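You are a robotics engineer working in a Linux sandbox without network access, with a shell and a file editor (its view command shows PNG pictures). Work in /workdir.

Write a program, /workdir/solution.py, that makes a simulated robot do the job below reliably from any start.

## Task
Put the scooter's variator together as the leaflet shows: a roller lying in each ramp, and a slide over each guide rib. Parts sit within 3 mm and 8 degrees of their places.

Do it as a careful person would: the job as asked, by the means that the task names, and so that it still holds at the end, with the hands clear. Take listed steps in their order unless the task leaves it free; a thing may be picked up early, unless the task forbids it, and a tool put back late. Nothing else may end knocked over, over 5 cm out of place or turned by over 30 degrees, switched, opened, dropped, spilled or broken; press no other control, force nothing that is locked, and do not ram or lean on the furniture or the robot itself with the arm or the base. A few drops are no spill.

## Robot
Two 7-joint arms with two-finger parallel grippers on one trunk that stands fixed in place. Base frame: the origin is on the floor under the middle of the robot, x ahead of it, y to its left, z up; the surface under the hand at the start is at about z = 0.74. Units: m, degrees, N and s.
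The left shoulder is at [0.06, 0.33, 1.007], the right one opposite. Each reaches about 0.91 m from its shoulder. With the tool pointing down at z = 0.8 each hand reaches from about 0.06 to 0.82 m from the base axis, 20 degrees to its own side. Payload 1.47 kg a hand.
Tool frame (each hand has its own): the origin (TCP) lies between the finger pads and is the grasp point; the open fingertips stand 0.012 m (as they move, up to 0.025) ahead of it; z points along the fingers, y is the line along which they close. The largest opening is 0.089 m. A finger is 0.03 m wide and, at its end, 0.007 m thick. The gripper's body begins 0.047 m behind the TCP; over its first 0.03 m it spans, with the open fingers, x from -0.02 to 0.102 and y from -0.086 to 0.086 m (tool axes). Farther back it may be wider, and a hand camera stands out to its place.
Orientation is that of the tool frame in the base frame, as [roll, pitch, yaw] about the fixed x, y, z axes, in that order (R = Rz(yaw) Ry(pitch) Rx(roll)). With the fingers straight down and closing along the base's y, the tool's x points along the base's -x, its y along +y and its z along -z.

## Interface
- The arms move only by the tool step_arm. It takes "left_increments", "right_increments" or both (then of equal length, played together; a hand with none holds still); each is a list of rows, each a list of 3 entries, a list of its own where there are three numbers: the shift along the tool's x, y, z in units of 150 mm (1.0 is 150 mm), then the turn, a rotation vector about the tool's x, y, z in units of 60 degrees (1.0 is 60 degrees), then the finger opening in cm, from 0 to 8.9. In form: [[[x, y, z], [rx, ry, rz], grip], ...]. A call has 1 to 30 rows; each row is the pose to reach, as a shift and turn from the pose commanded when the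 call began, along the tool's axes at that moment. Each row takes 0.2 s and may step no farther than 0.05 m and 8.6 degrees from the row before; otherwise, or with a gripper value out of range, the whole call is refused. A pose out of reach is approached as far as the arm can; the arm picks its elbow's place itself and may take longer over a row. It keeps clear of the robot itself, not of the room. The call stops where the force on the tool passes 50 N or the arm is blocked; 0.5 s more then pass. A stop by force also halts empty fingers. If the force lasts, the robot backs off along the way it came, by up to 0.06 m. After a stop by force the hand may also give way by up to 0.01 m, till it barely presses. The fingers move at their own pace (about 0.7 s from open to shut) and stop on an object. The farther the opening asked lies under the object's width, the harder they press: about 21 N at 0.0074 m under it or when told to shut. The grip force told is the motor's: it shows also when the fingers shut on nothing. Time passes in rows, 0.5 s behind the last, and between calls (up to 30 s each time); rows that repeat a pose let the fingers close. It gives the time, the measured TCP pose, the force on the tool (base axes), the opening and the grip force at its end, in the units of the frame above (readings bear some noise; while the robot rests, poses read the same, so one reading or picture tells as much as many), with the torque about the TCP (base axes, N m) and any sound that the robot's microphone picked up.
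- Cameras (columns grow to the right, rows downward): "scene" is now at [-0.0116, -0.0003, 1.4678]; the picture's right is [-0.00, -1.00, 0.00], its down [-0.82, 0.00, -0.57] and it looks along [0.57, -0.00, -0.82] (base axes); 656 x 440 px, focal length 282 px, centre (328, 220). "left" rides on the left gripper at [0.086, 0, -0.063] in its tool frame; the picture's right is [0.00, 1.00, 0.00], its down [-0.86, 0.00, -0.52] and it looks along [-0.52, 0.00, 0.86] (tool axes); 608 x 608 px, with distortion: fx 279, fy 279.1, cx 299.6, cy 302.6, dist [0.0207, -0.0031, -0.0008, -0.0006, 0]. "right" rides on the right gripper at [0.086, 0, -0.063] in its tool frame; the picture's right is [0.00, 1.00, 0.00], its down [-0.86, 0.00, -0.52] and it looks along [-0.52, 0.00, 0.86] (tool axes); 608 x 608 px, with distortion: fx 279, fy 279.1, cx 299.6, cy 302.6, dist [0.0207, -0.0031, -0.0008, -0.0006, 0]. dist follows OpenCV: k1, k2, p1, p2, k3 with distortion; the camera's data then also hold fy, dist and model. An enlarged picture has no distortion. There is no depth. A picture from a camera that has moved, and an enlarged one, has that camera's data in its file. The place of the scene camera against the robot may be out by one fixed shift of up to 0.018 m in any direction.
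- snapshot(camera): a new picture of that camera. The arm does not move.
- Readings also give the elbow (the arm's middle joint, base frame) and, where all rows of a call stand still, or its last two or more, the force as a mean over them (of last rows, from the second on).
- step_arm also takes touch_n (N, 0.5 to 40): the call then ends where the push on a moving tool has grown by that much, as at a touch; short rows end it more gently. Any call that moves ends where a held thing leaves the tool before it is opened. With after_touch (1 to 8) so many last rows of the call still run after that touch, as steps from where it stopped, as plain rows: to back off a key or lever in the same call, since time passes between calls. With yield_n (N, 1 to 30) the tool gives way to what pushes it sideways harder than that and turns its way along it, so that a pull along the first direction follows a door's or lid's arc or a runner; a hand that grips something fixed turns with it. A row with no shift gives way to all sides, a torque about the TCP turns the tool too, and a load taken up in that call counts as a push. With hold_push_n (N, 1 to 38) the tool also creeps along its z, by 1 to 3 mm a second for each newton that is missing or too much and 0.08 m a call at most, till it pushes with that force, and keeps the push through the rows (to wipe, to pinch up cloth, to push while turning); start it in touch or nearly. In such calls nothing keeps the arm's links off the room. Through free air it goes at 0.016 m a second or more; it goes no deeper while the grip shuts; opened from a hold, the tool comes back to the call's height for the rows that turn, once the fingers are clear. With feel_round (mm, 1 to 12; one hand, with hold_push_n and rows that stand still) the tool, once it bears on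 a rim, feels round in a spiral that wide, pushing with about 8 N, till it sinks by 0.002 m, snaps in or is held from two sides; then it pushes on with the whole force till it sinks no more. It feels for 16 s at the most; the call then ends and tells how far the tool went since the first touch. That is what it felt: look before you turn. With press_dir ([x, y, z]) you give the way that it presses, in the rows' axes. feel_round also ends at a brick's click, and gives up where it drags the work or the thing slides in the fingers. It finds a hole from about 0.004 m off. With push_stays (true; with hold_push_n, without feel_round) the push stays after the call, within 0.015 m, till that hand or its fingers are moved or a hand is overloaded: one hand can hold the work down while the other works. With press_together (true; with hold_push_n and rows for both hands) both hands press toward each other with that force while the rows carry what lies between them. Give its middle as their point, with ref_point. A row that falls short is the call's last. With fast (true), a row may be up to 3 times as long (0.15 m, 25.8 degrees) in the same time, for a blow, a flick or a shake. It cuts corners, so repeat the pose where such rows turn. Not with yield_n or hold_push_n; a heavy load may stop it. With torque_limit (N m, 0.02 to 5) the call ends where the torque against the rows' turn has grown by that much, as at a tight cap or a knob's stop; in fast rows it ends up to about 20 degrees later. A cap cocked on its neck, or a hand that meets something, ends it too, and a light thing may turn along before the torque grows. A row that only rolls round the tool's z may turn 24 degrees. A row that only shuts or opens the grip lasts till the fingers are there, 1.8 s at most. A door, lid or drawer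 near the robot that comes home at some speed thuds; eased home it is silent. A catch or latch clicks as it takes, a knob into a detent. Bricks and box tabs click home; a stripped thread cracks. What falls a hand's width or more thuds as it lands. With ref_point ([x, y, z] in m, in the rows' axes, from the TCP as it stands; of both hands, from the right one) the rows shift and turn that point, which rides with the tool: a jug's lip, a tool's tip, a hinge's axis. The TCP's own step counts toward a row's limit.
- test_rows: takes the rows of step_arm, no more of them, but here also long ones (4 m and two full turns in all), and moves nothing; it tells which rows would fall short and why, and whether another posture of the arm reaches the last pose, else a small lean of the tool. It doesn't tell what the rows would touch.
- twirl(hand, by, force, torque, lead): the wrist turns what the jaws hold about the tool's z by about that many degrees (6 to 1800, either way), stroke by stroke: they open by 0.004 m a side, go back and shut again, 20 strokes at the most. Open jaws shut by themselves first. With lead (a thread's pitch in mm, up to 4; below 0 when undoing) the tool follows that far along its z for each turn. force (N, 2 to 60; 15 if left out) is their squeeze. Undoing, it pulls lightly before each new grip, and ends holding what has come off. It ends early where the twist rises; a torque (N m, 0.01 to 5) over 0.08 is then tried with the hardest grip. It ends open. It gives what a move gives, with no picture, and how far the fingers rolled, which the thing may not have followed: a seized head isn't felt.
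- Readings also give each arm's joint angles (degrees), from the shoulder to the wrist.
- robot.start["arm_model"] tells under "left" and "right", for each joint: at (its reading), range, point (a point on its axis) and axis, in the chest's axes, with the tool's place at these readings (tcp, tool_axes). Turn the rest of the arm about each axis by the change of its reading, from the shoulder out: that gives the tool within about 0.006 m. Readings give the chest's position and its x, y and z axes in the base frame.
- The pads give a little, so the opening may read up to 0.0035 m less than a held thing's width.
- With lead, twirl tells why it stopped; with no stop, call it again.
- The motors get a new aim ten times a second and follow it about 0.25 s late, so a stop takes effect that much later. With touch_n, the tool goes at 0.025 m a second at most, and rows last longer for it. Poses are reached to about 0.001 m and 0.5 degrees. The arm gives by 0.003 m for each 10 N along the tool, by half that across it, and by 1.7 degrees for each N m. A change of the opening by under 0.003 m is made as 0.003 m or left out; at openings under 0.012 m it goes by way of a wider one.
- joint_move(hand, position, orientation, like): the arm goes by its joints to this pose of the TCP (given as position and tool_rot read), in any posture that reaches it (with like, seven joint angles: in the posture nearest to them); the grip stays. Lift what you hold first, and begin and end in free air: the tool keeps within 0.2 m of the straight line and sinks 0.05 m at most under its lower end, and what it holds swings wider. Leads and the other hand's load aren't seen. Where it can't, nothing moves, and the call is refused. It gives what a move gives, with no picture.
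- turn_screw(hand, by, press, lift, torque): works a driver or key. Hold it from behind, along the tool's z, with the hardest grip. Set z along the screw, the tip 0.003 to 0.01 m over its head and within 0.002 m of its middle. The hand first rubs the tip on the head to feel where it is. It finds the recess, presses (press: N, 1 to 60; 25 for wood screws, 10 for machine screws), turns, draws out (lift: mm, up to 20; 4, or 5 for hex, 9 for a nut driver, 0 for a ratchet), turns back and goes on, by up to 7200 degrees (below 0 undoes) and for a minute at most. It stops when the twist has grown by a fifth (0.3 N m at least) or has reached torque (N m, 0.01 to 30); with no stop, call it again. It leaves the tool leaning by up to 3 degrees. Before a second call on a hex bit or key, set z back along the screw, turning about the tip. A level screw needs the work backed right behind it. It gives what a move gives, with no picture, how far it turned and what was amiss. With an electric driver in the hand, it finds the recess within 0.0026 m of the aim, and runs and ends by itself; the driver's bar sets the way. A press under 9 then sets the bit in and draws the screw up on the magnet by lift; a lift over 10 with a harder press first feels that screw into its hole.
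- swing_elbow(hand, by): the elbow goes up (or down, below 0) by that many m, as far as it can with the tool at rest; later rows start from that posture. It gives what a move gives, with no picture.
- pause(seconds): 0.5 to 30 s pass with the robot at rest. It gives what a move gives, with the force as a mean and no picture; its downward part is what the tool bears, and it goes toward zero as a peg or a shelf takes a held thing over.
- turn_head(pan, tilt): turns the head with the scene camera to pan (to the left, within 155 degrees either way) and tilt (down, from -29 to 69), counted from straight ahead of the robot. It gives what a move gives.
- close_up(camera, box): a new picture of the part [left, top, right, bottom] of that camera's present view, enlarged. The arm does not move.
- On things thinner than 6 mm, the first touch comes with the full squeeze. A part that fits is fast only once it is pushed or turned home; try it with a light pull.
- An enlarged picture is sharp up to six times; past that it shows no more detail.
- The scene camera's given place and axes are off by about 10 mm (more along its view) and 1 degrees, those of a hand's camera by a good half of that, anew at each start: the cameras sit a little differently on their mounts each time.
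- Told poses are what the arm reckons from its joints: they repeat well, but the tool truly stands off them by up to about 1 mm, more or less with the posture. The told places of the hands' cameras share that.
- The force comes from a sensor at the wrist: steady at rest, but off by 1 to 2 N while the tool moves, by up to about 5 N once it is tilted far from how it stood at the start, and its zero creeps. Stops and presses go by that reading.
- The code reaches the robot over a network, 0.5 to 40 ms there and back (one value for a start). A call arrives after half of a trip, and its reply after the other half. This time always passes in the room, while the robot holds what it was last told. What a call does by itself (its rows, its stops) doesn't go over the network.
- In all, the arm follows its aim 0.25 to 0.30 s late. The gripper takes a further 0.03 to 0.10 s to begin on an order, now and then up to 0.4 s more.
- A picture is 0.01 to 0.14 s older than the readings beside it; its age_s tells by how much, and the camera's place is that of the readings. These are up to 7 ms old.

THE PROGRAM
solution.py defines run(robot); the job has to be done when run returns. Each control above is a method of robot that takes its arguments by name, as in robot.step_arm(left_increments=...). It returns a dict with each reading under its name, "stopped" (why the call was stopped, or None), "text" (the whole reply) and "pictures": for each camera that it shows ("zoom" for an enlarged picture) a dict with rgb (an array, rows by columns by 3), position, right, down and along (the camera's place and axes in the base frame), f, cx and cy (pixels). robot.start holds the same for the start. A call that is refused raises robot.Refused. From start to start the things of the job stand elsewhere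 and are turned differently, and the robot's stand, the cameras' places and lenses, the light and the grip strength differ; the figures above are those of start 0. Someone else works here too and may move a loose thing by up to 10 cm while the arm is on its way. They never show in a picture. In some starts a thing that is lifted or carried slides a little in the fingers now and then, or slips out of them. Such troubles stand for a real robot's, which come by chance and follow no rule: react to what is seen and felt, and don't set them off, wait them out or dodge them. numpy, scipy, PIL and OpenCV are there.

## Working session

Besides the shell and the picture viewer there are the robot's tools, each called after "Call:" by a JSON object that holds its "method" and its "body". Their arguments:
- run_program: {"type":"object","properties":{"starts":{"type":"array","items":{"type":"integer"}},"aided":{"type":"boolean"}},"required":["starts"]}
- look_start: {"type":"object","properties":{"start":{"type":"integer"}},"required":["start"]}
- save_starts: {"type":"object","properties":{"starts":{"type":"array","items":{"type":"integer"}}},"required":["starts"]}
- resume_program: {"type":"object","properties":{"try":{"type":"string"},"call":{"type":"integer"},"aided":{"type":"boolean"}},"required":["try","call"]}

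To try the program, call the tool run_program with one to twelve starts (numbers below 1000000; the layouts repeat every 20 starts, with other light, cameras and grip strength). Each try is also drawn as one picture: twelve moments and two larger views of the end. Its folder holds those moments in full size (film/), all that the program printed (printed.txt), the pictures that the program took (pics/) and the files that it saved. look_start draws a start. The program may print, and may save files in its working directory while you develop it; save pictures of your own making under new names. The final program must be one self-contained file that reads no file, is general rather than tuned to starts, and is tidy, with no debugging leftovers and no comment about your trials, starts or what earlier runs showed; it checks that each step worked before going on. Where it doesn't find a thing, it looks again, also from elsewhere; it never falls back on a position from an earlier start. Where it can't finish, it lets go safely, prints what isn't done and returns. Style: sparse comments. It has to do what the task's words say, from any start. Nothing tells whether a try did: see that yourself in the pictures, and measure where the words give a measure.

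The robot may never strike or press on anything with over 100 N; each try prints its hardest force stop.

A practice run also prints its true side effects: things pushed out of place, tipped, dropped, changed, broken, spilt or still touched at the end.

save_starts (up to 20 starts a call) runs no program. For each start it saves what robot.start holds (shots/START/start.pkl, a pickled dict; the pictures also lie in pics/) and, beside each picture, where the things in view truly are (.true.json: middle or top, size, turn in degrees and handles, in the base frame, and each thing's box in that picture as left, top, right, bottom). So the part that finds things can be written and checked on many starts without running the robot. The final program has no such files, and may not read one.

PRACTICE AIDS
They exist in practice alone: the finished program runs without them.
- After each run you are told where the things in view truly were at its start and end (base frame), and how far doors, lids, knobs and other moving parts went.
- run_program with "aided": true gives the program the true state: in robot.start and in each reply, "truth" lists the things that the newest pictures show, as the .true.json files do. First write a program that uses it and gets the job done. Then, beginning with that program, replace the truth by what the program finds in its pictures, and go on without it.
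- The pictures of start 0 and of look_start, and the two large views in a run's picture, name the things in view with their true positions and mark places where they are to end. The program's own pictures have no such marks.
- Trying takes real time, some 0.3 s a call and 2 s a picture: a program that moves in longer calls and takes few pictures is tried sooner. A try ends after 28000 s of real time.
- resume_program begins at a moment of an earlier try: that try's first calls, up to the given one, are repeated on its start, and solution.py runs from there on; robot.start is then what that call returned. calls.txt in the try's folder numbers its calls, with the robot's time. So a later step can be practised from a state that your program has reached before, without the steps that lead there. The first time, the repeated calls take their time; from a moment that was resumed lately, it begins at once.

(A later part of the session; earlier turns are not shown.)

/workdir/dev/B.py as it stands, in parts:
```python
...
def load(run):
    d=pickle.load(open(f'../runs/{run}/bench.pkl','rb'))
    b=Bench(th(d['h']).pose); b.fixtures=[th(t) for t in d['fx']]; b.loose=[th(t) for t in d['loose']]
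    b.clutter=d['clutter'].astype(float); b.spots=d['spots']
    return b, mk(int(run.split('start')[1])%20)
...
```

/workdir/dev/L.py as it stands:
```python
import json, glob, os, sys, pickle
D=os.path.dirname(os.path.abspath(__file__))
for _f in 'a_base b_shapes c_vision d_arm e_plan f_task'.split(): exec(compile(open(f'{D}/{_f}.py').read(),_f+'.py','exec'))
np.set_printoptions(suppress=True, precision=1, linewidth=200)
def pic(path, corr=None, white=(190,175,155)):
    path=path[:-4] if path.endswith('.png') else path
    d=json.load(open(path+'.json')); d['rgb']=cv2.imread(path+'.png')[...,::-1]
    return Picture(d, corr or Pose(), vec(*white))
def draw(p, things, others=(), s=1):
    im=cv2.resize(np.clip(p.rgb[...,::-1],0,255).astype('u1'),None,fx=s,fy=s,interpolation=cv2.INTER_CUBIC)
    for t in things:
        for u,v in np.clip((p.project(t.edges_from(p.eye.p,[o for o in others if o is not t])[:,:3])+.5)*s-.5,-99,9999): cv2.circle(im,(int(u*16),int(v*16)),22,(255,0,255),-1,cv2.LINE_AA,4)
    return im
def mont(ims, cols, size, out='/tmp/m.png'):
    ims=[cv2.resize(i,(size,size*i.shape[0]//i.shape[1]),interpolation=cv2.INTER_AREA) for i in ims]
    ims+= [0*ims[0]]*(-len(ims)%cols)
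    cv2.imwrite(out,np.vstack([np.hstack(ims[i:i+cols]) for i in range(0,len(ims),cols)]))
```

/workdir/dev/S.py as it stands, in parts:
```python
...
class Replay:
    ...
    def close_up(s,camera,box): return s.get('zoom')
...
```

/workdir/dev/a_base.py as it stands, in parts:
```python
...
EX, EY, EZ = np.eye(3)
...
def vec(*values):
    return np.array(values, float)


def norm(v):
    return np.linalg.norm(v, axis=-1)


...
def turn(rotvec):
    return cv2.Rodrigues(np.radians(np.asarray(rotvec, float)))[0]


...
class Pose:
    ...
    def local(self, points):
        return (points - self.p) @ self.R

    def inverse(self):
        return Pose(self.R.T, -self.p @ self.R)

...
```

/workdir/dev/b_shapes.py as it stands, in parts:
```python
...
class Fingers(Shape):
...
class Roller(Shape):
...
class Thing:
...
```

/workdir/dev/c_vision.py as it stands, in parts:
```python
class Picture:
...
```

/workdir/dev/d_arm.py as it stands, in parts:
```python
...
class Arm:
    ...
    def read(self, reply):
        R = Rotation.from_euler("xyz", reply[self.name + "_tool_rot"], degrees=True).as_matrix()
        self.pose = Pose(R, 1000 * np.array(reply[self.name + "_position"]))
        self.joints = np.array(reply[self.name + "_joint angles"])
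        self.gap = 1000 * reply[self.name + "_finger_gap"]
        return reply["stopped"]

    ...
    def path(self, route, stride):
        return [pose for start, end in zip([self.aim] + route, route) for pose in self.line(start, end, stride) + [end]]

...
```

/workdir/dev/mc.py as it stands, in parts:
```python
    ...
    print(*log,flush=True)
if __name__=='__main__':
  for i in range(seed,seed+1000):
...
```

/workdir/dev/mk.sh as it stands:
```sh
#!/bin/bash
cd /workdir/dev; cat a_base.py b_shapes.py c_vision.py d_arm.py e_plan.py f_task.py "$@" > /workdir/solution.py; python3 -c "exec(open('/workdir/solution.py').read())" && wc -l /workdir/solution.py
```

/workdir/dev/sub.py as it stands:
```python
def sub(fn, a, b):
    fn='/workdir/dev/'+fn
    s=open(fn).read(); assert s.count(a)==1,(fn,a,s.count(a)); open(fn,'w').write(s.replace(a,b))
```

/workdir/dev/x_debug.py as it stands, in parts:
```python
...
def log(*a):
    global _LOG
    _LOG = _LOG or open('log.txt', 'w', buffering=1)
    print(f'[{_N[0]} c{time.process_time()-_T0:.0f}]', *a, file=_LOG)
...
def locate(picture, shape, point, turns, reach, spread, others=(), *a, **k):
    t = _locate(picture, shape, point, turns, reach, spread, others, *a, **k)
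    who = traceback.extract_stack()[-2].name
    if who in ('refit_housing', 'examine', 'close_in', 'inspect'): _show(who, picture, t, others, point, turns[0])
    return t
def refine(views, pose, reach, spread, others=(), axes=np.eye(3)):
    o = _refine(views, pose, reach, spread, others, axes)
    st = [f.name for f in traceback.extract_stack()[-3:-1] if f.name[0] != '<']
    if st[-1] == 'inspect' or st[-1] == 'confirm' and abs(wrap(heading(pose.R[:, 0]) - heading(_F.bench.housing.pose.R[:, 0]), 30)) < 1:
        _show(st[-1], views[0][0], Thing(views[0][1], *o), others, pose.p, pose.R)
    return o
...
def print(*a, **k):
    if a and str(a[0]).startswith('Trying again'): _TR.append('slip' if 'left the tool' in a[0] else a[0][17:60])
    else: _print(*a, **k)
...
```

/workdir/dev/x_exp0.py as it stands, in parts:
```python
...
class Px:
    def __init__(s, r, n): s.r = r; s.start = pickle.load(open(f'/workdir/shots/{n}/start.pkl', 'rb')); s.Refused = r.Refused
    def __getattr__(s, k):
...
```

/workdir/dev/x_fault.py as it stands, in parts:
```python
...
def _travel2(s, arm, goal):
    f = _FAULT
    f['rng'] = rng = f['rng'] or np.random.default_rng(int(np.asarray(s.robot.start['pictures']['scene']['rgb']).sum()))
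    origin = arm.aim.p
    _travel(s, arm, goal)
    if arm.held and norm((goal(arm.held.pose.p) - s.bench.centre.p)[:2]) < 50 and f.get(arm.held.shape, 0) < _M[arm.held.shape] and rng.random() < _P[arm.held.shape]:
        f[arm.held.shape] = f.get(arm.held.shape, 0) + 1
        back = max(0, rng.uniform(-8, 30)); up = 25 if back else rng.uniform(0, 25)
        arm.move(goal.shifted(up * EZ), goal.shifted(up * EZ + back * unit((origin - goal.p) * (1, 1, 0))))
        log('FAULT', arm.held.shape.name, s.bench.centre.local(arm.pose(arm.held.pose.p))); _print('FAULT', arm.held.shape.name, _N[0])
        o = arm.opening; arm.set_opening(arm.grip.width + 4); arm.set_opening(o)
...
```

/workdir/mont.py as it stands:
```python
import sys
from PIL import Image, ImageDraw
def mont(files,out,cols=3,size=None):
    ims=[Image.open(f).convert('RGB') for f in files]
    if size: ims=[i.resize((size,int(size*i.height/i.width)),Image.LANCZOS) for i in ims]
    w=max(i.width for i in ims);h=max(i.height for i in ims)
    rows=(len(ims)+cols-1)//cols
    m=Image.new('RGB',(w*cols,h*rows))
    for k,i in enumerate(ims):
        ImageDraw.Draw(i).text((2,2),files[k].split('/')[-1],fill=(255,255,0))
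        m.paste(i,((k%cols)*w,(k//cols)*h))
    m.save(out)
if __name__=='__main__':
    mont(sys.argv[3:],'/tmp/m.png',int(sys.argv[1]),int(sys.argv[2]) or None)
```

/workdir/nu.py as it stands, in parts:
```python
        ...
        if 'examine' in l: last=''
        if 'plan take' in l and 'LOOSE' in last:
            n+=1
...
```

```bash
cd /workdir; awk -F'[][ ]' '$2>=211 && $2<=226 || $2>=265 && $2<=274 || $2>=526 && $2<=534' runs/026_start49/log.txt | sed 's/  */ /g' | cut -c1-150; grep -E "feel left[1-9]" runs/026_start49/log.txt | sed 's/  */ /g' | cut -c1-80; echo; awk -F'[][ ]' '$2>=191' runs/026_start21/log.txt | grep -E "feel|note|plan put" | sed 's/  */ /g' | cut -c1-130; python3 mont.py 3 420 runs/026_start49/f201_conf.jpg runs/026_start49/f214_refi.jpg runs/026_start49/f268_refi.jpg runs/026_start49/f529_refi.jpg runs/026_start21/f171_refi.jpg runs/026_start21/f190_conf.jpg
```

```text
[211 c88] feel left0.0 err[ 0.3 -0. 0.2] F[-0.5, 0.0, 0.0] q[ 47. 32. 16. 108. -13. 42. -131.]
[212 c88] set_opening 9.7 gap17.6 F[-0.3, 0.3, 0.4] sq20.4
[214 c88] inspect s0.78 c1.0 d [-0.2 -0.1 -0.8] [-0.1 0.1 0. ]
[214 c88] inspect held [ 1. -0. 26.9]
[214 c88] plan put a slide down cost0.4 0.0s [504. 133.8 819.4] yaw-30 tilt-0 roll0 seatTrue clr3.7
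[216 c88] inspect s0.79 c1.0 d [-0.1 0.1 0.1] [ 0. 0.1 -0. ]
[216 c88] inspect held [ 1.2 -0. 26.7]
[217 c88] refit_h s0.78 d [-0. 0.1 -0.1] [ 0. 0. -0.1]
[217 c88] plan put a slide down cost0.0 0.0s [503.6 134.6 819.5] yaw-30 tilt-0 roll0 seatTrue clr3.5
[219 c88] feel left4.7 err[ 1.1 -0.4 4.6] F[-1.6, -2.2, 6.9] q[ 42. 42. 6. 80. -5. 58. -101.]
[222 c88] inspect s0.77 c1.0 d [ 0. -0. -0.] [-0. 0. 0.]
[222 c88] inspect held [ 1.2 -0. 26.7]
[223 c89] refit_h s0.79 d [-0. 0.2 -0.1] [ 0. -0. -0.1]
[223 c89] plan put a slide down cost0.0 0.0s [503.5 134.7 819.5] yaw-30 tilt-0 roll0 seatTrue clr3.5
[225 c89] feel left4.5 err[0.2 0.1 4.5] F[-3.0, -2.6, 6.7] q[ 42. 42. 6. 81. -5. 57. -101.]
[266 c93] inspect s0.69 c0.5 d [-0. 0. -0.1] [-0. 0. -0.]
[266 c94] inspect s0.70 c0.5 d [-0.1 0.1 -0.1] [-0. 0. -0.]
[266 c94] inspect held [-1.1 -0. 26.6]
[267 c94] refit_h s0.82 d [ 0.4 -0.5 -0.5] [-0. -0. 0.]
[267 c94] plan put a slide down cost0.0 0.0s [503.8 134. 818.9] yaw-210 tilt0 roll-0 seatTrue clr3.4
[269 c94] STOP stopped in row 10 (left hand): the force on the tool changed by as much as was asked; the commanded pose now lies on the row's line, as
[269 c94] feel left4.9 err[0.9 0.2 4.8] F[0.5, -0.2, 2.0] q[ 16. 15. 8. 124. -3. 41. -4.]
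[271 c94] inspect s0.73 c0.6 d [ 0. -0. 0.] [-0. -0. -0.]
[271 c94] inspect held [-1.1 -0. 26.6]
[272 c95] refit_h s0.86 d [ 0.7 -0.3 -0.5] [-0. -0. 0.]
[272 c95] plan put a slide down cost0.0 0.0s [504.1 134.2 818.9] yaw-210 tilt0 roll-0 seatTrue clr3.4
[274 c95] feel left4.4 err[0.9 0.1 4.3] F[-1.3, 1.3, 9.3] q[ 16. 15. 8. 124. -3. 41. -4.]
[527 c125] inspect s0.79 c0.4 d [ 0.1 0. -0. ] [-0. -0. -0.]
[527 c125] inspect held [ 0.2 -0. 26.3]
[528 c125] refit_h s0.80 d [-0.2 -0. -0.3] [-0. 0. 0.]
[528 c125] plan put a slide down cost0.0 0.0s [537.3 75.2 818.9] yaw-270 tilt0 roll0 seatTrue clr3.3
[530 c125] feel left0.0 err[0.5 0.9 0.5] F[0.8, -0.4, 0.3] q[ 12. 25. 18. 111. -10. 46. -55.]
[531 c125] set_opening 20.099999999999998 gap19.6 F[0.7, -0.5, -0.2] sq0.0
[534 c125] confirm s0.95 c1.0 d [-0.2 0.5 0.4] [-0.3 -0.1 -0.1]
[534 c125] note Slide r39.67 a-120.3 z54.01 zaxis78.8/0.4 yaw-120.1 SEATED
[534 c125] plan look there cost6.6 0.0s left [652. 383.2 864.6] yaw-240 tilt0 roll0
[219 c88] feel left4.7 err[ 1.1 -0.4 4.6] F[-1.6, -2.2, 6.9] q[ 42. 42. 6. 80. -
[225 c89] feel left4.5 err[0.2 0.1 4.5] F[-3.0, -2.6, 6.7] q[ 42. 42. 6. 81. -5.
[231 c89] feel left4.1 err[0.2 0.4 4.1] F[-3.6, -2.9, 8.3] q[ 42. 42. 6. 80. -5.
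[237 c90] feel left4.5 err[0.6 0.3 4.5] F[-1.2, -1.2, 5.4] q[ 43. 42. 4. 80. -4.
[269 c94] feel left4.9 err[0.9 0.2 4.8] F[0.5, -0.2, 2.0] q[ 16. 15. 8. 124. -3.
[274 c95] feel left4.4 err[0.9 0.1 4.3] F[-1.3, 1.3, 9.3] q[ 16. 15. 8. 124. -3.
[280 c96] feel left4.4 err[ 0.8 -0.1 4.3] F[-0.4, 0.8, 7.3] q[ 16. 15. 8. 124. -
[286 c96] feel left4.4 err[0.7 0.3 4.3] F[-0.6, 0.6, 7.3] q[ 16. 15. 8. 124. -3.
[313 c100] feel left4.9 err[-0.3 0.4 4.8] F[0.4, -0.3, 1.5] q[ 16. 25. 6. 109. -
[318 c100] feel left4.6 err[-0.5 0.4 4.5] F[0.7, 0.2, 1.8] q[ 16. 25. 6. 109. -3
[323 c101] feel left4.1 err[-0.1 0.8 4. ] F[-2.9, 1.0, 8.2] q[ 16. 25. 5. 108. -
[329 c101] feel left4.3 err[0. 0.5 4.3] F[-1.6, 0.4, 7.1] q[ 16. 25. 5. 108. -4.
[356 c105] feel left4.6 err[1.4 0. 4.4] F[-0.4, -0.1, 6.8] q[ 16. 15. 7. 124. -3
[362 c105] feel left4.5 err[1.2 0.8 4.3] F[-0.5, 0.7, 7.5] q[ 16. 15. 7. 124. -3
[368 c106] feel left4.8 err[0.5 0.4 4.8] F[1.0, 0.2, 2.0] q[ 16. 15. 7. 124. -3.
[373 c107] feel left4.3 err[1. 0.2 4.2] F[-0.4, 1.3, 7.6] q[ 16. 15. 7. 124. -3.
[400 c110] feel left4.9 err[1.1 0.2 4.8] F[1.0, -0.3, 1.5] q[ 15. 15. 9. 124. -3
[405 c111] feel left4.4 err[0.6 0.5 4.4] F[-0.3, 0.2, 6.7] q[ 15. 15. 9. 124. -3
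[411 c111] feel left4.6 err[0.9 0.2 4.5] F[0.9, -0.5, 1.5] q[ 15. 15. 9. 124. -4
[416 c112] feel left4.3 err[1.1 0.1 4.2] F[-0.3, 0.3, 6.9] q[ 15. 15. 9. 124. -3
[443 c115] feel left4.6 err[1.4 0.3 4.4] F[-0.8, -0.3, 8.4] q[ 14. 15. 10. 124. 
[449 c116] feel left4.9 err[1.2 0.1 4.8] F[0.7, -0.4, 1.4] q[ 14. 15. 10. 124. -
[454 c116] feel left4.4 err[1.2 0. 4.2] F[-0.7, 0.6, 8.6] q[ 14. 15. 10. 124. -4
[460 c117] feel left4.7 err[1.5 0.5 4.4] F[-0.4, 0.1, 6.7] q[ 14. 15. 10. 124. -
[487 c120] feel left4.3 err[1.1 0.2 4.2] F[-1.5, 0.5, 7.4] q[ 14. 15. 10. 124. -
[493 c121] feel left4.4 err[1.1 0.4 4.2] F[-0.4, 1.1, 7.5] q[ 13. 15. 10. 124. -
[499 c122] feel left4.9 err[0.8 0.1 4.8] F[0.9, -0.3, 1.4] q[ 13. 15. 11. 124. -
[504 c122] feel left5.0 err[ 1.3 -0. 4.8] F[0.7, -0.4, 1.3] q[ 13. 15. 10. 124. 

[200 c70] feel left0.0 err[-1.1 0.7 0.3] F[0.4, -0.1, 0.2] q[ 54. 39. 18. 96. -16. 47. -116.]
[203 c70] plan put a slide down cost0.9 0.0s [454.8 -15.3 818.8] yaw-210 tilt-0 roll0 seatTrue clr3.4
[206 c71] plan put a slide down cost0.0 0.0s [455.1 -16.3 818.8] yaw-210 tilt0 roll0 seatTrue clr3.6
[208 c71] feel left0.0 err[-0.4 0.3 0. ] F[0.1, 0.1, 1.2] q[ 52. 22. -12. 115. 6. 44. 7.]
[212 c71] note Slide r40.15 a119.6 z53.67 zaxis-47.3/0.5 yaw120.2 SEATED
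[218 c72] feel left0.0 err[ 0. 0.6 -0.2] F[0.2, -0.5, 0.3] q[ 53. 8. -9. 145. 2. 27. -10.]
[221 c72] plan put a slide down cost0.9 0.0s [487.9 -74.6 818.3] yaw-270 tilt0 roll-0 seatTrue clr2.7
[224 c73] plan put a slide down cost0.0 0.0s [487.4 -74.6 818.2] yaw-270 tilt-0 roll-0 seatTrue clr2.7
[226 c73] feel left0.0 err[-0.2 0.4 0.6] F[0.6, 0.2, 1.0] q[ 49. 32. -7. 98. 5. 50. -50.]
[230 c73] note Slide r40.07 a-119.7 z53.74 zaxis-33.1/0.3 yaw-119.4 SEATED
[241 c75] feel left0.0 err[-0.2 0. 0.4] F[-0.2, -0.2, -0.3] q[ 22. 18. 2. 130. -0. 32. -142.]
[244 c76] plan put a slide down cost1.3 0.0s [519.3 -16.6 819.5] yaw-150 tilt0 roll0 seatTrue clr4.1
[247 c76] plan put a slide down cost0.0 0.0s [519.8 -16.4 819.8] yaw-150 tilt0 roll0 seatTrue clr4.3
[249 c76] feel left0.0 err[-0.4 0.1 0. ] F[0.1, 0.2, 0.8] q[ 43. 27. -9. 107. 6. 46. 0.]
[253 c76] note Slide r40.02 a-0.3 z53.79 zaxis-96.2/0.3 yaw-0.1 SEATED
[255 c79] note Plate r0.13 a-112.7 z51.25 zaxis9.2/0.5 yaw-0.0 SEATED
[255 c79] note Slide r39.96 a120.4 z53.69 zaxis-82.0/0.9 yaw119.4 SEATED
[255 c79] note Slide r40.42 a-120.1 z53.80 zaxis-126.0/1.1 yaw-120.5 SEATED
[255 c79] note Slide r40.22 a-0.4 z53.64 zaxis-69.4/0.5 yaw-0.1 SEATEDTraceback (most recent call last):
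  File "/workdir/mont.py", line 14, in <module>
    mont(sys.argv[3:],'/tmp/m.png',int(sys.argv[1]),int(sys.argv[2]) or None)
    ~~~~^^^^^^^^^^^^^^^^^^^^^^^^^^^^^^^^^^^^^^^^^^^^^^^^^^^^^^^^^^^^^^^^^^^^^
  File "/workdir/mont.py", line 4, in mont
    ims=[Image.open(f).convert('RGB') for f in files]
         ~~~~~~~~~~^^^
    fp = builtins.open(filename, "rb")
FileNotFoundError: [Errno 2] No such file or directory: 'runs/026_start49/f214_refi.jpg'
```

View /tmp/m.png

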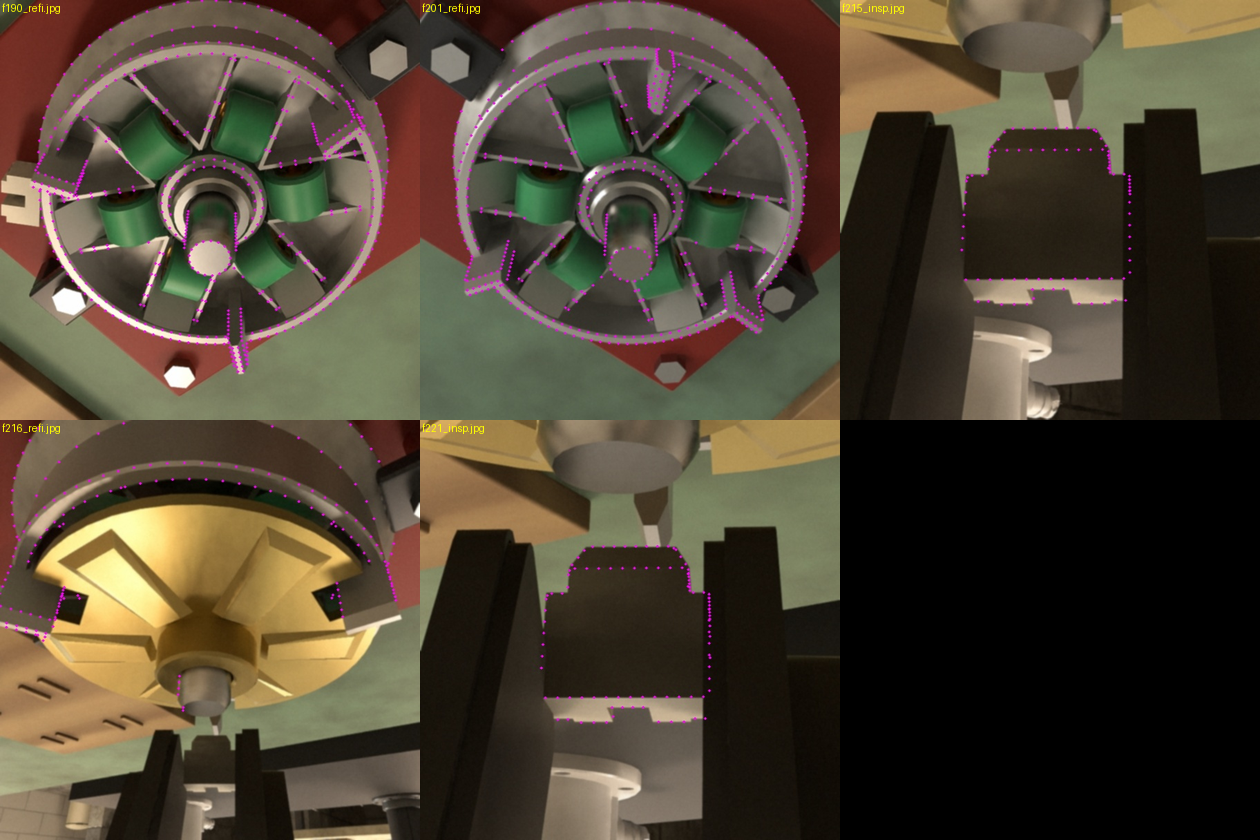

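```bash
cd /workdir; python3 mont.py 3 480 runs/026_start49/f201_conf.jpg runs/026_start49/f267_refi.jpg runs/026_start49/f528_refi.jpg runs/026_start21/f171_refi.jpg runs/026_start21/f190_conf.jpg runs/026_start21/f255_refi.jpg; grep -h "note Plate" runs/02[56]*/log.txt runs/016*/log.txt | awk '{print $1,$5,$7,$8,$9}' | column -c 200;  awk -F'[][ ]' '$2>=190 && $2<=201' runs/026_start49/log.txt | sed 's/  */ /g' | cut -c1-150; sed -n 149,166p runs/026_start21/log.txt | grep note; grep "note Roller" runs/026_start21/log.txt | head -6
```

```text
[190 c85] set_opening 20 gap27.3 F[0.1, 0.1, 0.2] sq27.7
[192 c85] inspect s0.89 c1.0 d [-0.7 -0.2 0.1] [-0.2 0. -0.4]
[192 c85] inspect held [-0.8 -0. 28.7]
[192 c85] plan put a ramp plate down cost0.6 0.0s [538.5 114.6 818.9] yaw-179 tilt0 roll-0 seatTrue clr6.7
[194 c85] inspect s0.86 c1.0 d [0. 0. 0.] [-0.1 -0. 0. ]
[194 c85] inspect held [-0.7 -0. 28.7]
[195 c86] refit_h s0.88 d [ 0.6 -0.6 -0.3] [-0. -0. 0.1]
[195 c86] plan put a ramp plate down cost0.2 0.0s [538.7 114.3 818.6] yaw-179 tilt0 roll-0 seatTrue clr6.7
[197 c86] feel left0.0 err[0.3 0.9 0.9] F[0.8, -0.2, 0.0] q[ 19. 22. 6. 115. -4. 44. 28.]
[198 c86] set_opening 30.4 gap30.4 F[0.1, -0.4, 0.7] sq0.3
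[201 c86] confirm s0.68 c1.0 d [-0.4 0.1 0.5] [-0.1 0.3 -1.7]
[201 c86] note Plate r0.44 a134.6 z51.50 zaxis-37.5/0.3 yaw-3.4 SEATED
[201 c86] plan look there cost4.9 0.1s left [374.3 179. 849.9] yaw-160 tilt-20 roll0
[171 c64] note Sleeve r0.05 a124.1 z29.22 zaxis136.1/0.7 yaw3.0 SEATED
[171 c64] note Roller r26.06 a90.0 z39.23 zaxis1.0/90.2 yaw91.0 SEATED
[171 c64] note Roller r25.80 a-150.0 z39.16 zaxis118.9/89.2 yaw-151.1 SEATED
[171 c64] note Roller r26.01 a-90.1 z39.22 zaxis-180.0/89.7 yaw-90.0 SEATED
[171 c64] note Roller r25.98 a29.7 z39.17 zaxis-60.3/91.2 yaw29.7 SEATED
[171 c65] note Roller r25.80 a-29.8 z39.24 zaxis-117.9/89.9 yaw-27.9 SEATED
[171 c65] note Roller r25.91 a150.2 z39.16 zaxis59.5/89.1 yaw149.5 SEATED
[76 c48] note Roller r26.01 a90.1 z39.28 zaxis0.8/89.9 yaw90.8 SEATED
[94 c51] note Roller r25.83 a-150.8 z39.19 zaxis117.5/89.2 yaw-152.5 SEATED
[112 c54] note Roller r26.06 a-90.4 z39.27 zaxis179.4/88.9 yaw-90.6 SEATED
[133 c57] note Roller r26.10 a29.5 z39.28 zaxis-59.5/91.0 yaw30.5 SEATED
[151 c60] note Roller r25.75 a-29.9 z39.42 zaxis-117.1/89.0 yaw-27.1 SEATED
[169 c63] note Roller r25.80 a149.9 z39.14 zaxis60.1/90.1 yaw150.1 SEATEDbash: column: command not found
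```

View /tmp/m.png

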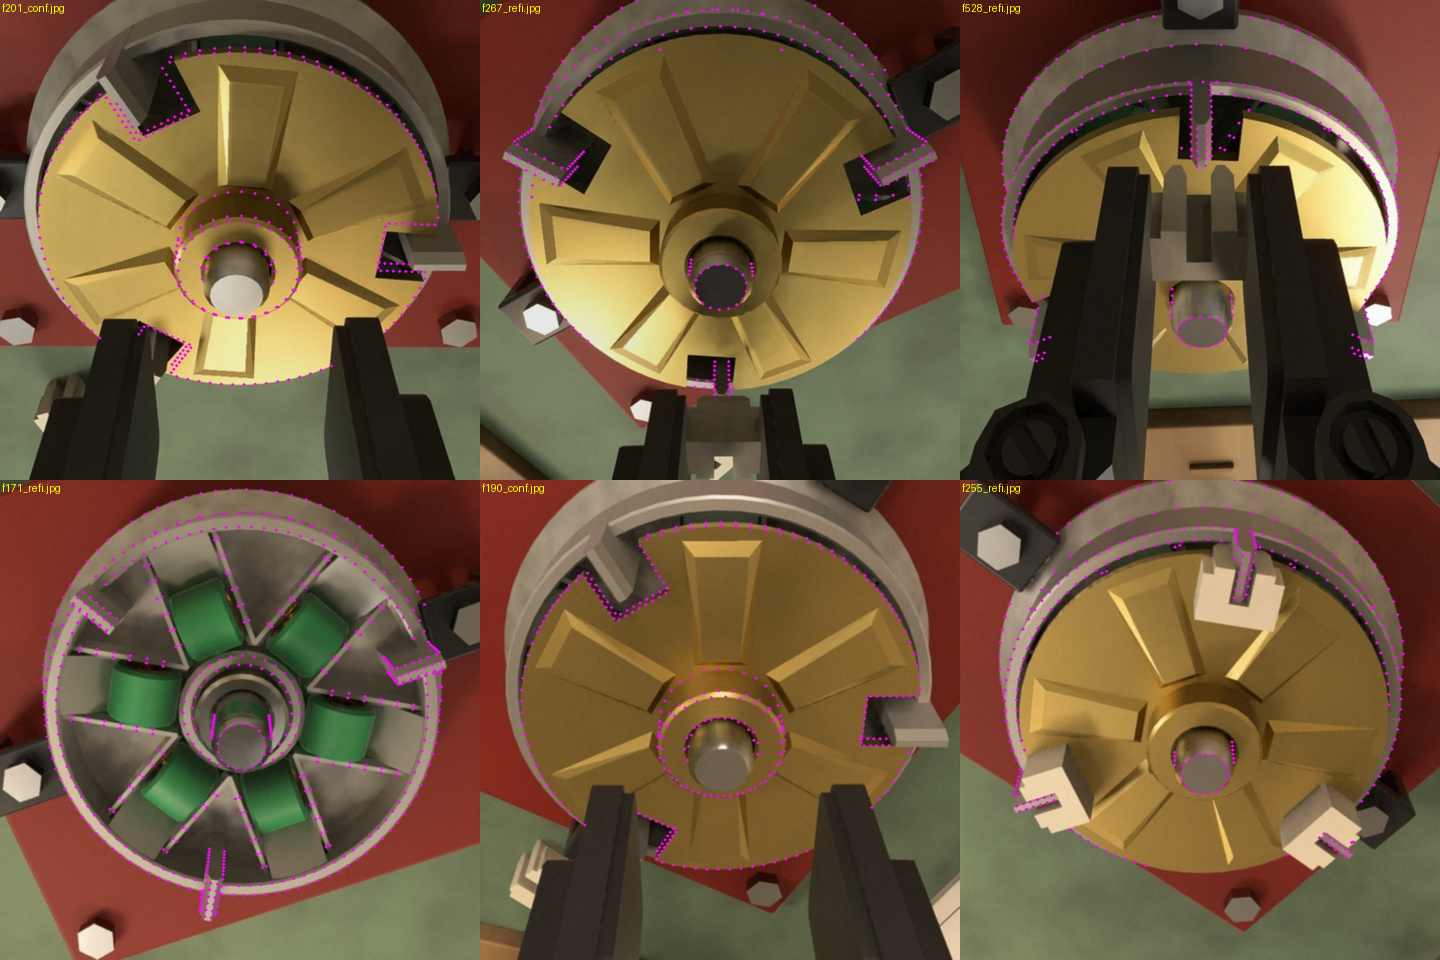

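```bash
cd /workdir; cat > solution.py <<'E'
def run(robot):
    r = robot.close_up(camera="left", box=[200, 200, 400, 400])
    for t in r["truth"]["things"] if isinstance(r["truth"], dict) else r["truth"]:
        if "roller" in t["name"]: print(t)
E
grep -h "note Plate" runs/02[56]*/log.txt runs/016*/log.txt | awk '{printf "%s ", $9}'; echo; awk -F'[][ ]' '$2>=186 && $2<=222' runs/026_start27/log.txt | grep -E "held|plan|feel" | sed 's/  */ /g' | cut -c1-120 | head -24; python3 mont.py 4 340 runs/026_start27/f{187,190,195,202,208,221}_insp.jpg runs/025_start39/f{102,105}_insp.jpg
```

```text
yaw0.1 yaw2.4 yaw-1.2 yaw-0.4 yaw-0.2 yaw-0.1 yaw-0.1 yaw0.0 yaw0.2 yaw-0.8 yaw0.0 yaw1.2 yaw0.3 yaw0.6 yaw0.2 yaw0.3 yaw0.1 yaw-0.6 yaw0.4 yaw-0.0 yaw-0.1 yaw0.1 yaw0.0 yaw-0.1 yaw0.1 yaw0.3 yaw0.1 yaw0.3 yaw0.0 yaw-0.2 yaw0.1 yaw-0.7 yaw0.2 yaw0.5 yaw-0.3 yaw-2.5 yaw-0.2 yaw0.1 yaw-3.4 yaw2.3 yaw0.3 yaw0.7 yaw-0.0 yaw-0.9 yaw0.2 yaw0.3 yaw-0.3 yaw0.2 yaw-0.0 yaw-0.9 yaw-0.0 yaw0.1 
[187 c98] inspect held [ 7. -0.4 30.4]
[187 c98] plan put a roller down cost1.6 0.0s [549.3 -5.9 811.9] yaw-240 tilt-7 roll0 seatTrue clr1.3
[190 c98] inspect held [-6.4 -0.4 31.2]
[191 c98] plan put a roller down cost1.8 0.0s [547.7 -4.5 812.3] yaw-60 tilt0 roll0 seatTrue clr1.3
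[195 c99] inspect held [-5.6 -0.4 30.4]
[196 c99] plan put a roller down cost0.8 0.0s [548.5 -3.6 812.2] yaw-60 tilt-0 roll-0 seatTrue clr1.3
[199 c99] feel left10.7 err[ 2.4 -0.5 10.4] F[0.7, -0.1, 1.1] q[ 53. 35. -23. 96. 17. 52. 144.]
[202 c99] inspect held [-5.5 -0.4 30.4]
[203 c100] plan put a roller down cost0.8 0.0s [548.3 -3.6 812.4] yaw-60 tilt-0 roll-0 seatTrue clr1.3
[205 c100] feel left10.4 err[ 1.7 -1.1 10.2] F[0.5, -0.6, 0.5] q[ 53. 35. -23. 96. 16. 52. 144.]
[208 c100] inspect held [-5.7 -0.4 30.5]
[209 c100] plan put a roller down cost0.8 0.0s [548.4 -3.6 812.4] yaw-60 tilt-0 roll-0 seatTrue clr1.3
[211 c100] feel left10.5 err[ 1.6 -0.9 10.3] F[0.6, 0.1, 0.2] q[ 53. 35. -23. 96. 16. 52. 144.]
[213 c100] inspect held [-5.6 -0.4 30.4]
[214 c101] plan put a roller down cost0.8 0.0s [548.6 -3.6 812.2] yaw-60 tilt-0 roll-0 seatTrue clr1.3
[216 c101] feel left10.9 err[ 0.8 -1.5 10.8] F[0.4, 0.3, 1.1] q[ 53. 35. -23. 96. 16. 52. 144.]
[218 c101] inspect held [-6.1 -0.4 30.6]
[219 c102] plan put a roller down cost15.1 0.1s [367.7 111.5 778.6] yaw-75 tilt-1 roll-0 seatFalse clr14.3
[221 c102] inspect held [-6.7 -0.4 30.4]
[221 c102] plan put a roller down cost14.2 0.0s [367.6 111.9 778.5] yaw-75 tilt-1 roll-0 seatFalse clr14.1
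```

Call:
{"method": "resume_program", "body": {"try": "026_start21", "call": 171, "aided": true}}

```text
start 21: the program ran to its end; ended at 327 s after 1 calls; force stops 0; side effects: none; picture: runs/027_start21/film.png
truly, at the start (base frame, m): green roller middle [0.39, -0.037, 0.749], turned 157.0 degrees; green roller middle [0.411, 0.327, 0.749], turned 2.0 degrees; green roller middle [0.614, 0.205, 0.749], turned 19.0 degrees; green roller middle [0.342, 0.121, 0.758], turned 54.0 degrees; green roller middle [0.318, -0.042, 0.749], turned 100.0 degrees; green roller middle [0.297, 0.209, 0.749], turned 153.0 degrees; steel sleeve middle [0.351, 0.006, 0.759], turned -140.0 degrees; ramp plate middle [0.539, -0.265, 0.764], turned 163.0 degrees; white slide middle [0.275, -0.228, 0.748], turned -15.0 degrees; white slide middle [0.341, 0.057, 0.748], turned -52.0 degrees; white slide middle [0.479, -0.142, 0.748], turned 166.0 degrees; roller board middle [0.437, 0.165, 0.746], turned -90.0 degrees; slide board middle [0.447, -0.272, 0.748], turned -79.0 degrees; orange plug middle [0.479, -0.418, 0.746], turned -90.0 degrees; orange lead middle [0.369, -0.442, 0.742]; orange plug middle [0.479, -0.466, 0.746], turned -90.0 degrees
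truly, at the end (base frame, m): green roller middle [0.5, -0.057, 0.779], turned 120.0 degrees; green roller middle [0.513, -0.035, 0.779], turned 2.0 degrees; green roller middle [0.462, -0.035, 0.779], turned 165.0 degrees; green roller middle [0.5, -0.012, 0.779], turned 60.0 degrees; green roller middle [0.474, -0.057, 0.779], turned 58.0 degrees; green roller middle [0.474, -0.012, 0.779], turned 121.0 degrees; steel sleeve middle [0.487, -0.035, 0.769], turned -135.0 degrees; ramp plate middle [0.539, -0.265, 0.764], turned 163.0 degrees; white slide middle [0.275, -0.228, 0.748], turned -15.0 degrees; white slide middle [0.341, 0.057, 0.748], turned -52.0 degrees; white slide middle [0.479, -0.142, 0.748], turned 166.0 degrees; leaflet middle [0.708, -0.076, 0.873], turned -90.0 degrees; roller board middle [0.437, 0.165, 0.746], turned -90.0 degrees; slide board middle [0.447, -0.272, 0.748], turned -79.0 degrees; yellow lead middle [0.369, -0.558, 0.742]; orange lead middle [0.369, -0.442, 0.742]
{'name': 'green roller', 'centre': [0.5, -0.057, 0.779], 'size': [0.018, 0.014, 0.018], 'yaw': 120.0, 'tilt': 0, 'foot_top_z': [0.77, 0.788]}
{'name': 'green roller', 'centre': [0.513, -0.035, 0.779], 'size': [0.018, 0.014, 0.018], 'yaw': 2.0, 'tilt': 12, 'foot_top_z': [0.769, 0.79]}
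{'name': 'green roller', 'centre': [0.462, -0.035, 0.779], 'size': [0.018, 0.014, 0.018], 'yaw': 165.0, 'tilt': 90, 'foot_top_z': [0.77, 0.788]}
{'name': 'green roller', 'centre': [0.5, -0.012, 0.779], 'size': [0.018, 0.014, 0.018], 'yaw': 60.0, 'tilt': 0, 'foot_top_z': [0.77, 0.788]}
{'name': 'green roller', 'centre': [0.474, -0.057, 0.779], 'size': [0.018, 0.014, 0.018], 'yaw': 58.0, 'tilt': 0, 'foot_top_z': [0.77, 0.788]}
{'name': 'green roller', 'centre': [0.474, -0.012, 0.779], 'size': [0.018, 0.014, 0.018], 'yaw': 121.0, 'tilt': 3, 'foot_top_z': [0.77, 0.788]}
{'name': 'roller board', 'centre': [0.437, 0.165, 0.746], 'size': [0.15, 0.2, 0.012], 'yaw': -90.0, 'tilt': 0, 'foot_top_z': [0.74, 0.752]}
```

View /tmp/m.png

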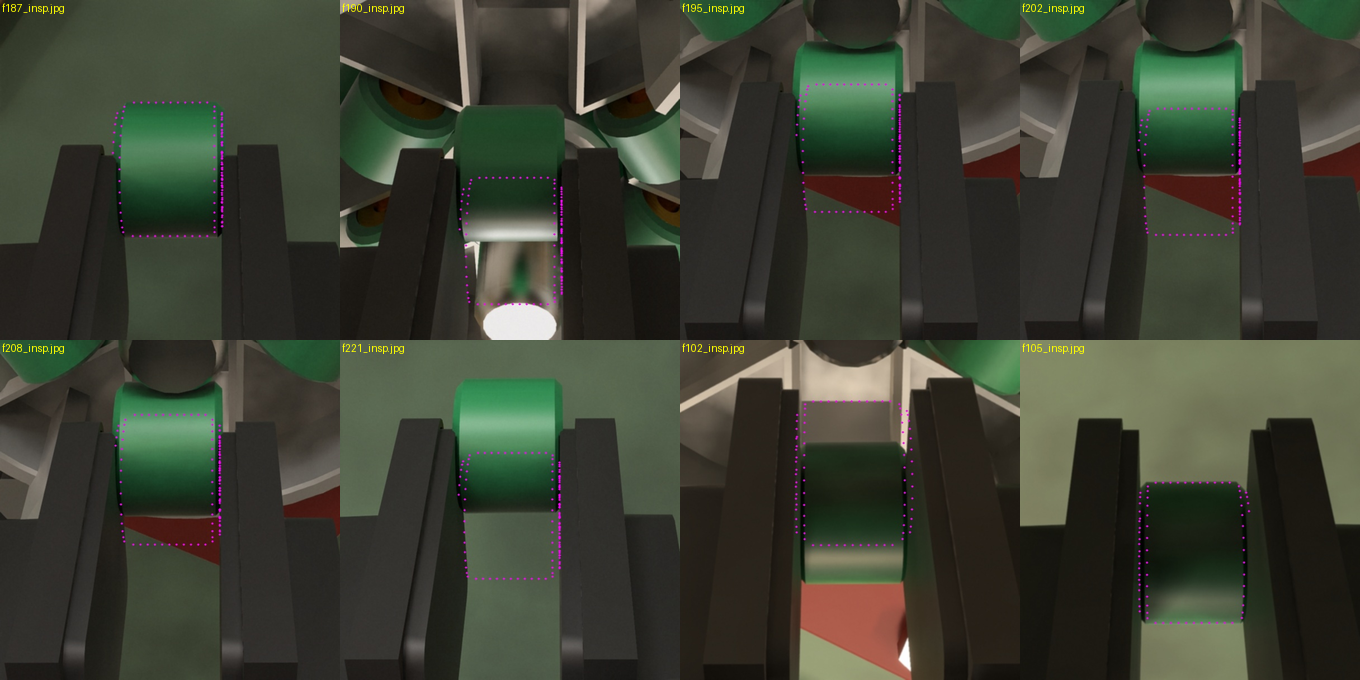

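```bash
cd /workdir/dev; ./mk.sh x_debug.py; cat > y1.py <<'E'
from L import *
import re,time
def cases(run,kind='roller',w='w14'):
    n=int(run.split('start')[1]); st=pickle.load(open(f'../shots/{n%20}/start.pkl','rb'))
    told={}
    for a in ('left','right'):
        P=Pose(Rotation.from_euler('xyz',st[a+'_tool_rot'],degrees=True).as_matrix(),1000*np.array(st[a+'_position']))
        f=glob.glob(f'../runs/{run}/pics/000_{a}.png')
        told[a]=P.inverse()@(pic(f[0]).told if f else Picture(st['pictures'][a],Pose(),1).told)
    corr={}; out=[]; held=None; cur=None
    for l in open(f'../runs/{run}/log.txt'):
        V=[vec(*m.replace(',',' ').split()) for m in re.findall(r'\[([-\d. ,e]+)\]',l)]
        if 'calibrate True' in l: corr['right' if corr else 'left']=Pose(turn(V[1]),V[0])
        if 'plan take' in l: cur=('left' if ' left ' in l else 'right') if kind in l and w in l else None; held=None
        if 'inspect held' in l and cur:
            k=int(l[1:].split()[0]); out.append((run,k,cur,told[cur],corr[cur],V[0] if held is None else held,V[0])); held=V[0]
    return out
def getpic(run,k,corr):
    j=cv2.imread(f'../runs/{run}/f{k:03d}_insp.jpg')[::8,::8].astype(float)
    fs=[f for f in glob.glob(f'../runs/{run}/pics/*zoom.png') if abs(int(os.path.basename(f)[:3])-k)<=1] 
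    return pic(min(fs,key=lambda f:abs(cv2.imread(f)[::8,::8]-j).mean()),corr)
if __name__=='__main__':
    C=cases('026_start27'); print(len(C)); print(sorted(os.listdir('../runs/026_start27/pics'))[:12], [f for f in sorted(os.listdir('../runs/026_start27/pics')) if f.startswith('19')], sorted(os.listdir('../runs/026_start27/pics'))[-2:])
    print(C[0][3].p,C[0][4].p)
E
python3 y1.py
```

```text
1849 /workdir/solution.py
28
['000_left.json', '000_left.png', '000_right.json', '000_right.png', '000_scene.json', '000_scene.png', '005_scene.json', '005_scene.png', '006_zoom.json', '006_zoom.png', '014_zoom.json', '014_zoom.png'] ['190_zoom.json', '190_zoom.png', '192_zoom.json', '192_zoom.png', '197_zoom.json', '197_zoom.png', '199_zoom.json', '199_zoom.png'] ['414_zoom.json', '414_zoom.png']
[ 21.5 -33.3   0.9] [-11.3   1.6   6.7]
```

Call:
{"method": "save_starts", "body": {"starts": [20,21,42,25,27,49,30,31,33,34,36,37,38,26,24,28,35,39,32,23]}}

```text
shots/20: start.pkl, pics/000_scene.true.json, pics/000_right.true.json, pics/000_left.true.json
shots/21: start.pkl, pics/000_scene.true.json, pics/000_right.true.json, pics/000_left.true.json
shots/42: start.pkl, pics/000_scene.true.json, pics/000_right.true.json, pics/000_left.true.json
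shots/25: start.pkl, pics/000_scene.true.json, pics/000_right.true.json, pics/000_left.true.json
shots/27: start.pkl, pics/000_scene.true.json, pics/000_right.true.json, pics/000_left.true.json
shots/49: start.pkl, pics/000_scene.true.json, pics/000_right.true.json, pics/000_left.true.json
shots/30: start.pkl, pics/000_scene.true.json, pics/000_right.true.json, pics/000_left.true.json
shots/31: start.pkl, pics/000_scene.true.json, pics/000_right.true.json, pics/000_left.true.json
shots/33: start.pkl, pics/000_scene.true.json, pics/000_right.true.json, pics/000_left.true.json
shots/34: start.pkl, pics/000_scene.true.json, pics/000_right.true.json, pics/000_left.true.json
shots/36: start.pkl, pics/000_scene.true.json, pics/000_right.true.json, pics/000_left.true.json
shots/37: start.pkl, pics/000_scene.true.json, pics/000_right.true.json, pics/000_left.true.json
shots/38: start.pkl, pics/000_scene.true.json, pics/000_right.true.json, pics/000_left.true.json
shots/26: start.pkl, pics/000_scene.true.json, pics/000_right.true.json, pics/000_left.true.json
shots/24: start.pkl, pics/000_scene.true.json, pics/000_right.true.json, pics/000_left.true.json
shots/28: start.pkl, pics/000_scene.true.json, pics/000_right.true.json, pics/000_left.true.json
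shots/35: start.pkl, pics/000_scene.true.json, pics/000_right.true.json, pics/000_left.true.json
shots/39: start.pkl, pics/000_scene.true.json, pics/000_right.true.json, pics/000_left.true.json
shots/32: start.pkl, pics/000_scene.true.json, pics/000_right.true.json, pics/000_left.true.json
shots/23: start.pkl, pics/000_scene.true.json, pics/000_right.true.json, pics/000_left.true.json
```

```bash
cd /workdir/dev; python3 - <<'E'
from sub import sub
sub('y1.py','shots/{n%20}','shots/{n}')
s=open('y1.py').read(); i=s.index('def getpic')
open('y1.py','w').write(s[:i]+'''def getpic(run,k,corr):
    calls=[int(l.split()[0]) for l in open(f'../runs/{run}/calls.txt') if 'close_up' in l]
    fs=sorted(glob.glob(f'../runs/{run}/pics/*zoom.png')); assert len(fs)==len(calls),(len(fs),len(calls))
    return pic(fs[calls.index(k)],corr)
RUNS=sorted(os.path.basename(r) for r in glob.glob('../runs/02[56]_*'))
def fit(p,tool,model,held,gate=0.72):
    guess=tool@Pose(turn(EX*90),held); others=[Thing(Fingers(14),tool)]; spread=(2,1,2,.1,15,.1)
    t=Thing(model,*refine([(p,model)],guess,2,spread,others,tool.R))
    if t.score<gate:
        t=max(t,locate(p,model,guess.p,[guess.R],8,spread,others,axes=tool.R),key=lambda f:f.score)
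    return t
def variant(n):
    return type('R',(Roller,),dict(barrels=Roller.barrels*n))()
if __name__=='__main__':
    models={n:variant(n) for n in (1,3,5,8)}; res=[]
    for run in RUNS[int(sys.argv[1])::2]:
        for c in cases(run):
            _,k,arm,told,corr,before,after=c; p=getpic(run,k,corr); tool=p.told@told.inverse()
            r={}
            for n,m in models.items():
                ts=[fit(p,tool,m,before+d*vec(.7,0,.7)) for d in (0,-3,3,-6,6)]
                r[n]=[(tool.local(t.pose.p),t.score) for t in ts]
            res.append((run,k,before,after,r))
    pickle.dump(res,open(f'/tmp/y1_{sys.argv[1]}.pkl','wb'))
''')
E
time (python3 y1.py 0 & python3 y1.py 1; wait); cat > y2.py <<'E'
from L import *
res=sum((pickle.load(open(f'/tmp/y1_{i}.pkl','rb')) for i in (0,1)),[])
print(len(res)); u=vec(.7,0,.7)
for n in res[0][4]:
    bad=0;sc=[];bs=[];sp=[]
    for run,k,b,a,r in res:
        ref=max(r[5],key=lambda x:x[1])[0]
        e=np.array([abs((p-ref)@u) for p,s in r[n]]); s=np.array([s for p,s in r[n]])
        bad+=(e>1.2).astype(int); sc+=list(s[e<1.2]); bs+=list(s[e>1.2]); sp.append(norm(r[n][0][0]-ref))
    print(n,bad,np.percentile(sc,[1,5,25,50]).round(2).tolist(),np.percentile(bs,[5,50,95,100]).round(2).tolist(),np.percentile(sp,[50,90]))
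E
python3 y2.py
```

```text
262
1 [ 17  55  36 131  40] [0.56, 0.65, 0.75, 0.81] [0.4, 0.63, 0.79, 0.89] [0.3 2.8]
3 [ 7 40 47 55 49] [0.55, 0.69, 0.82, 0.87] [0.46, 0.65, 0.83, 0.88] [0.1 1.2]
5 [ 6 41 52 40 55] [0.59, 0.73, 0.86, 0.9] [0.53, 0.69, 0.86, 0.88] [0.  0.6]
8 [ 8 39 59 40 60] [0.61, 0.75, 0.9, 0.93] [0.55, 0.73, 0.89, 0.91] [0.1 0.9]
real	4m30.625s
user	8m6.170s
sys	0m0.244s
```

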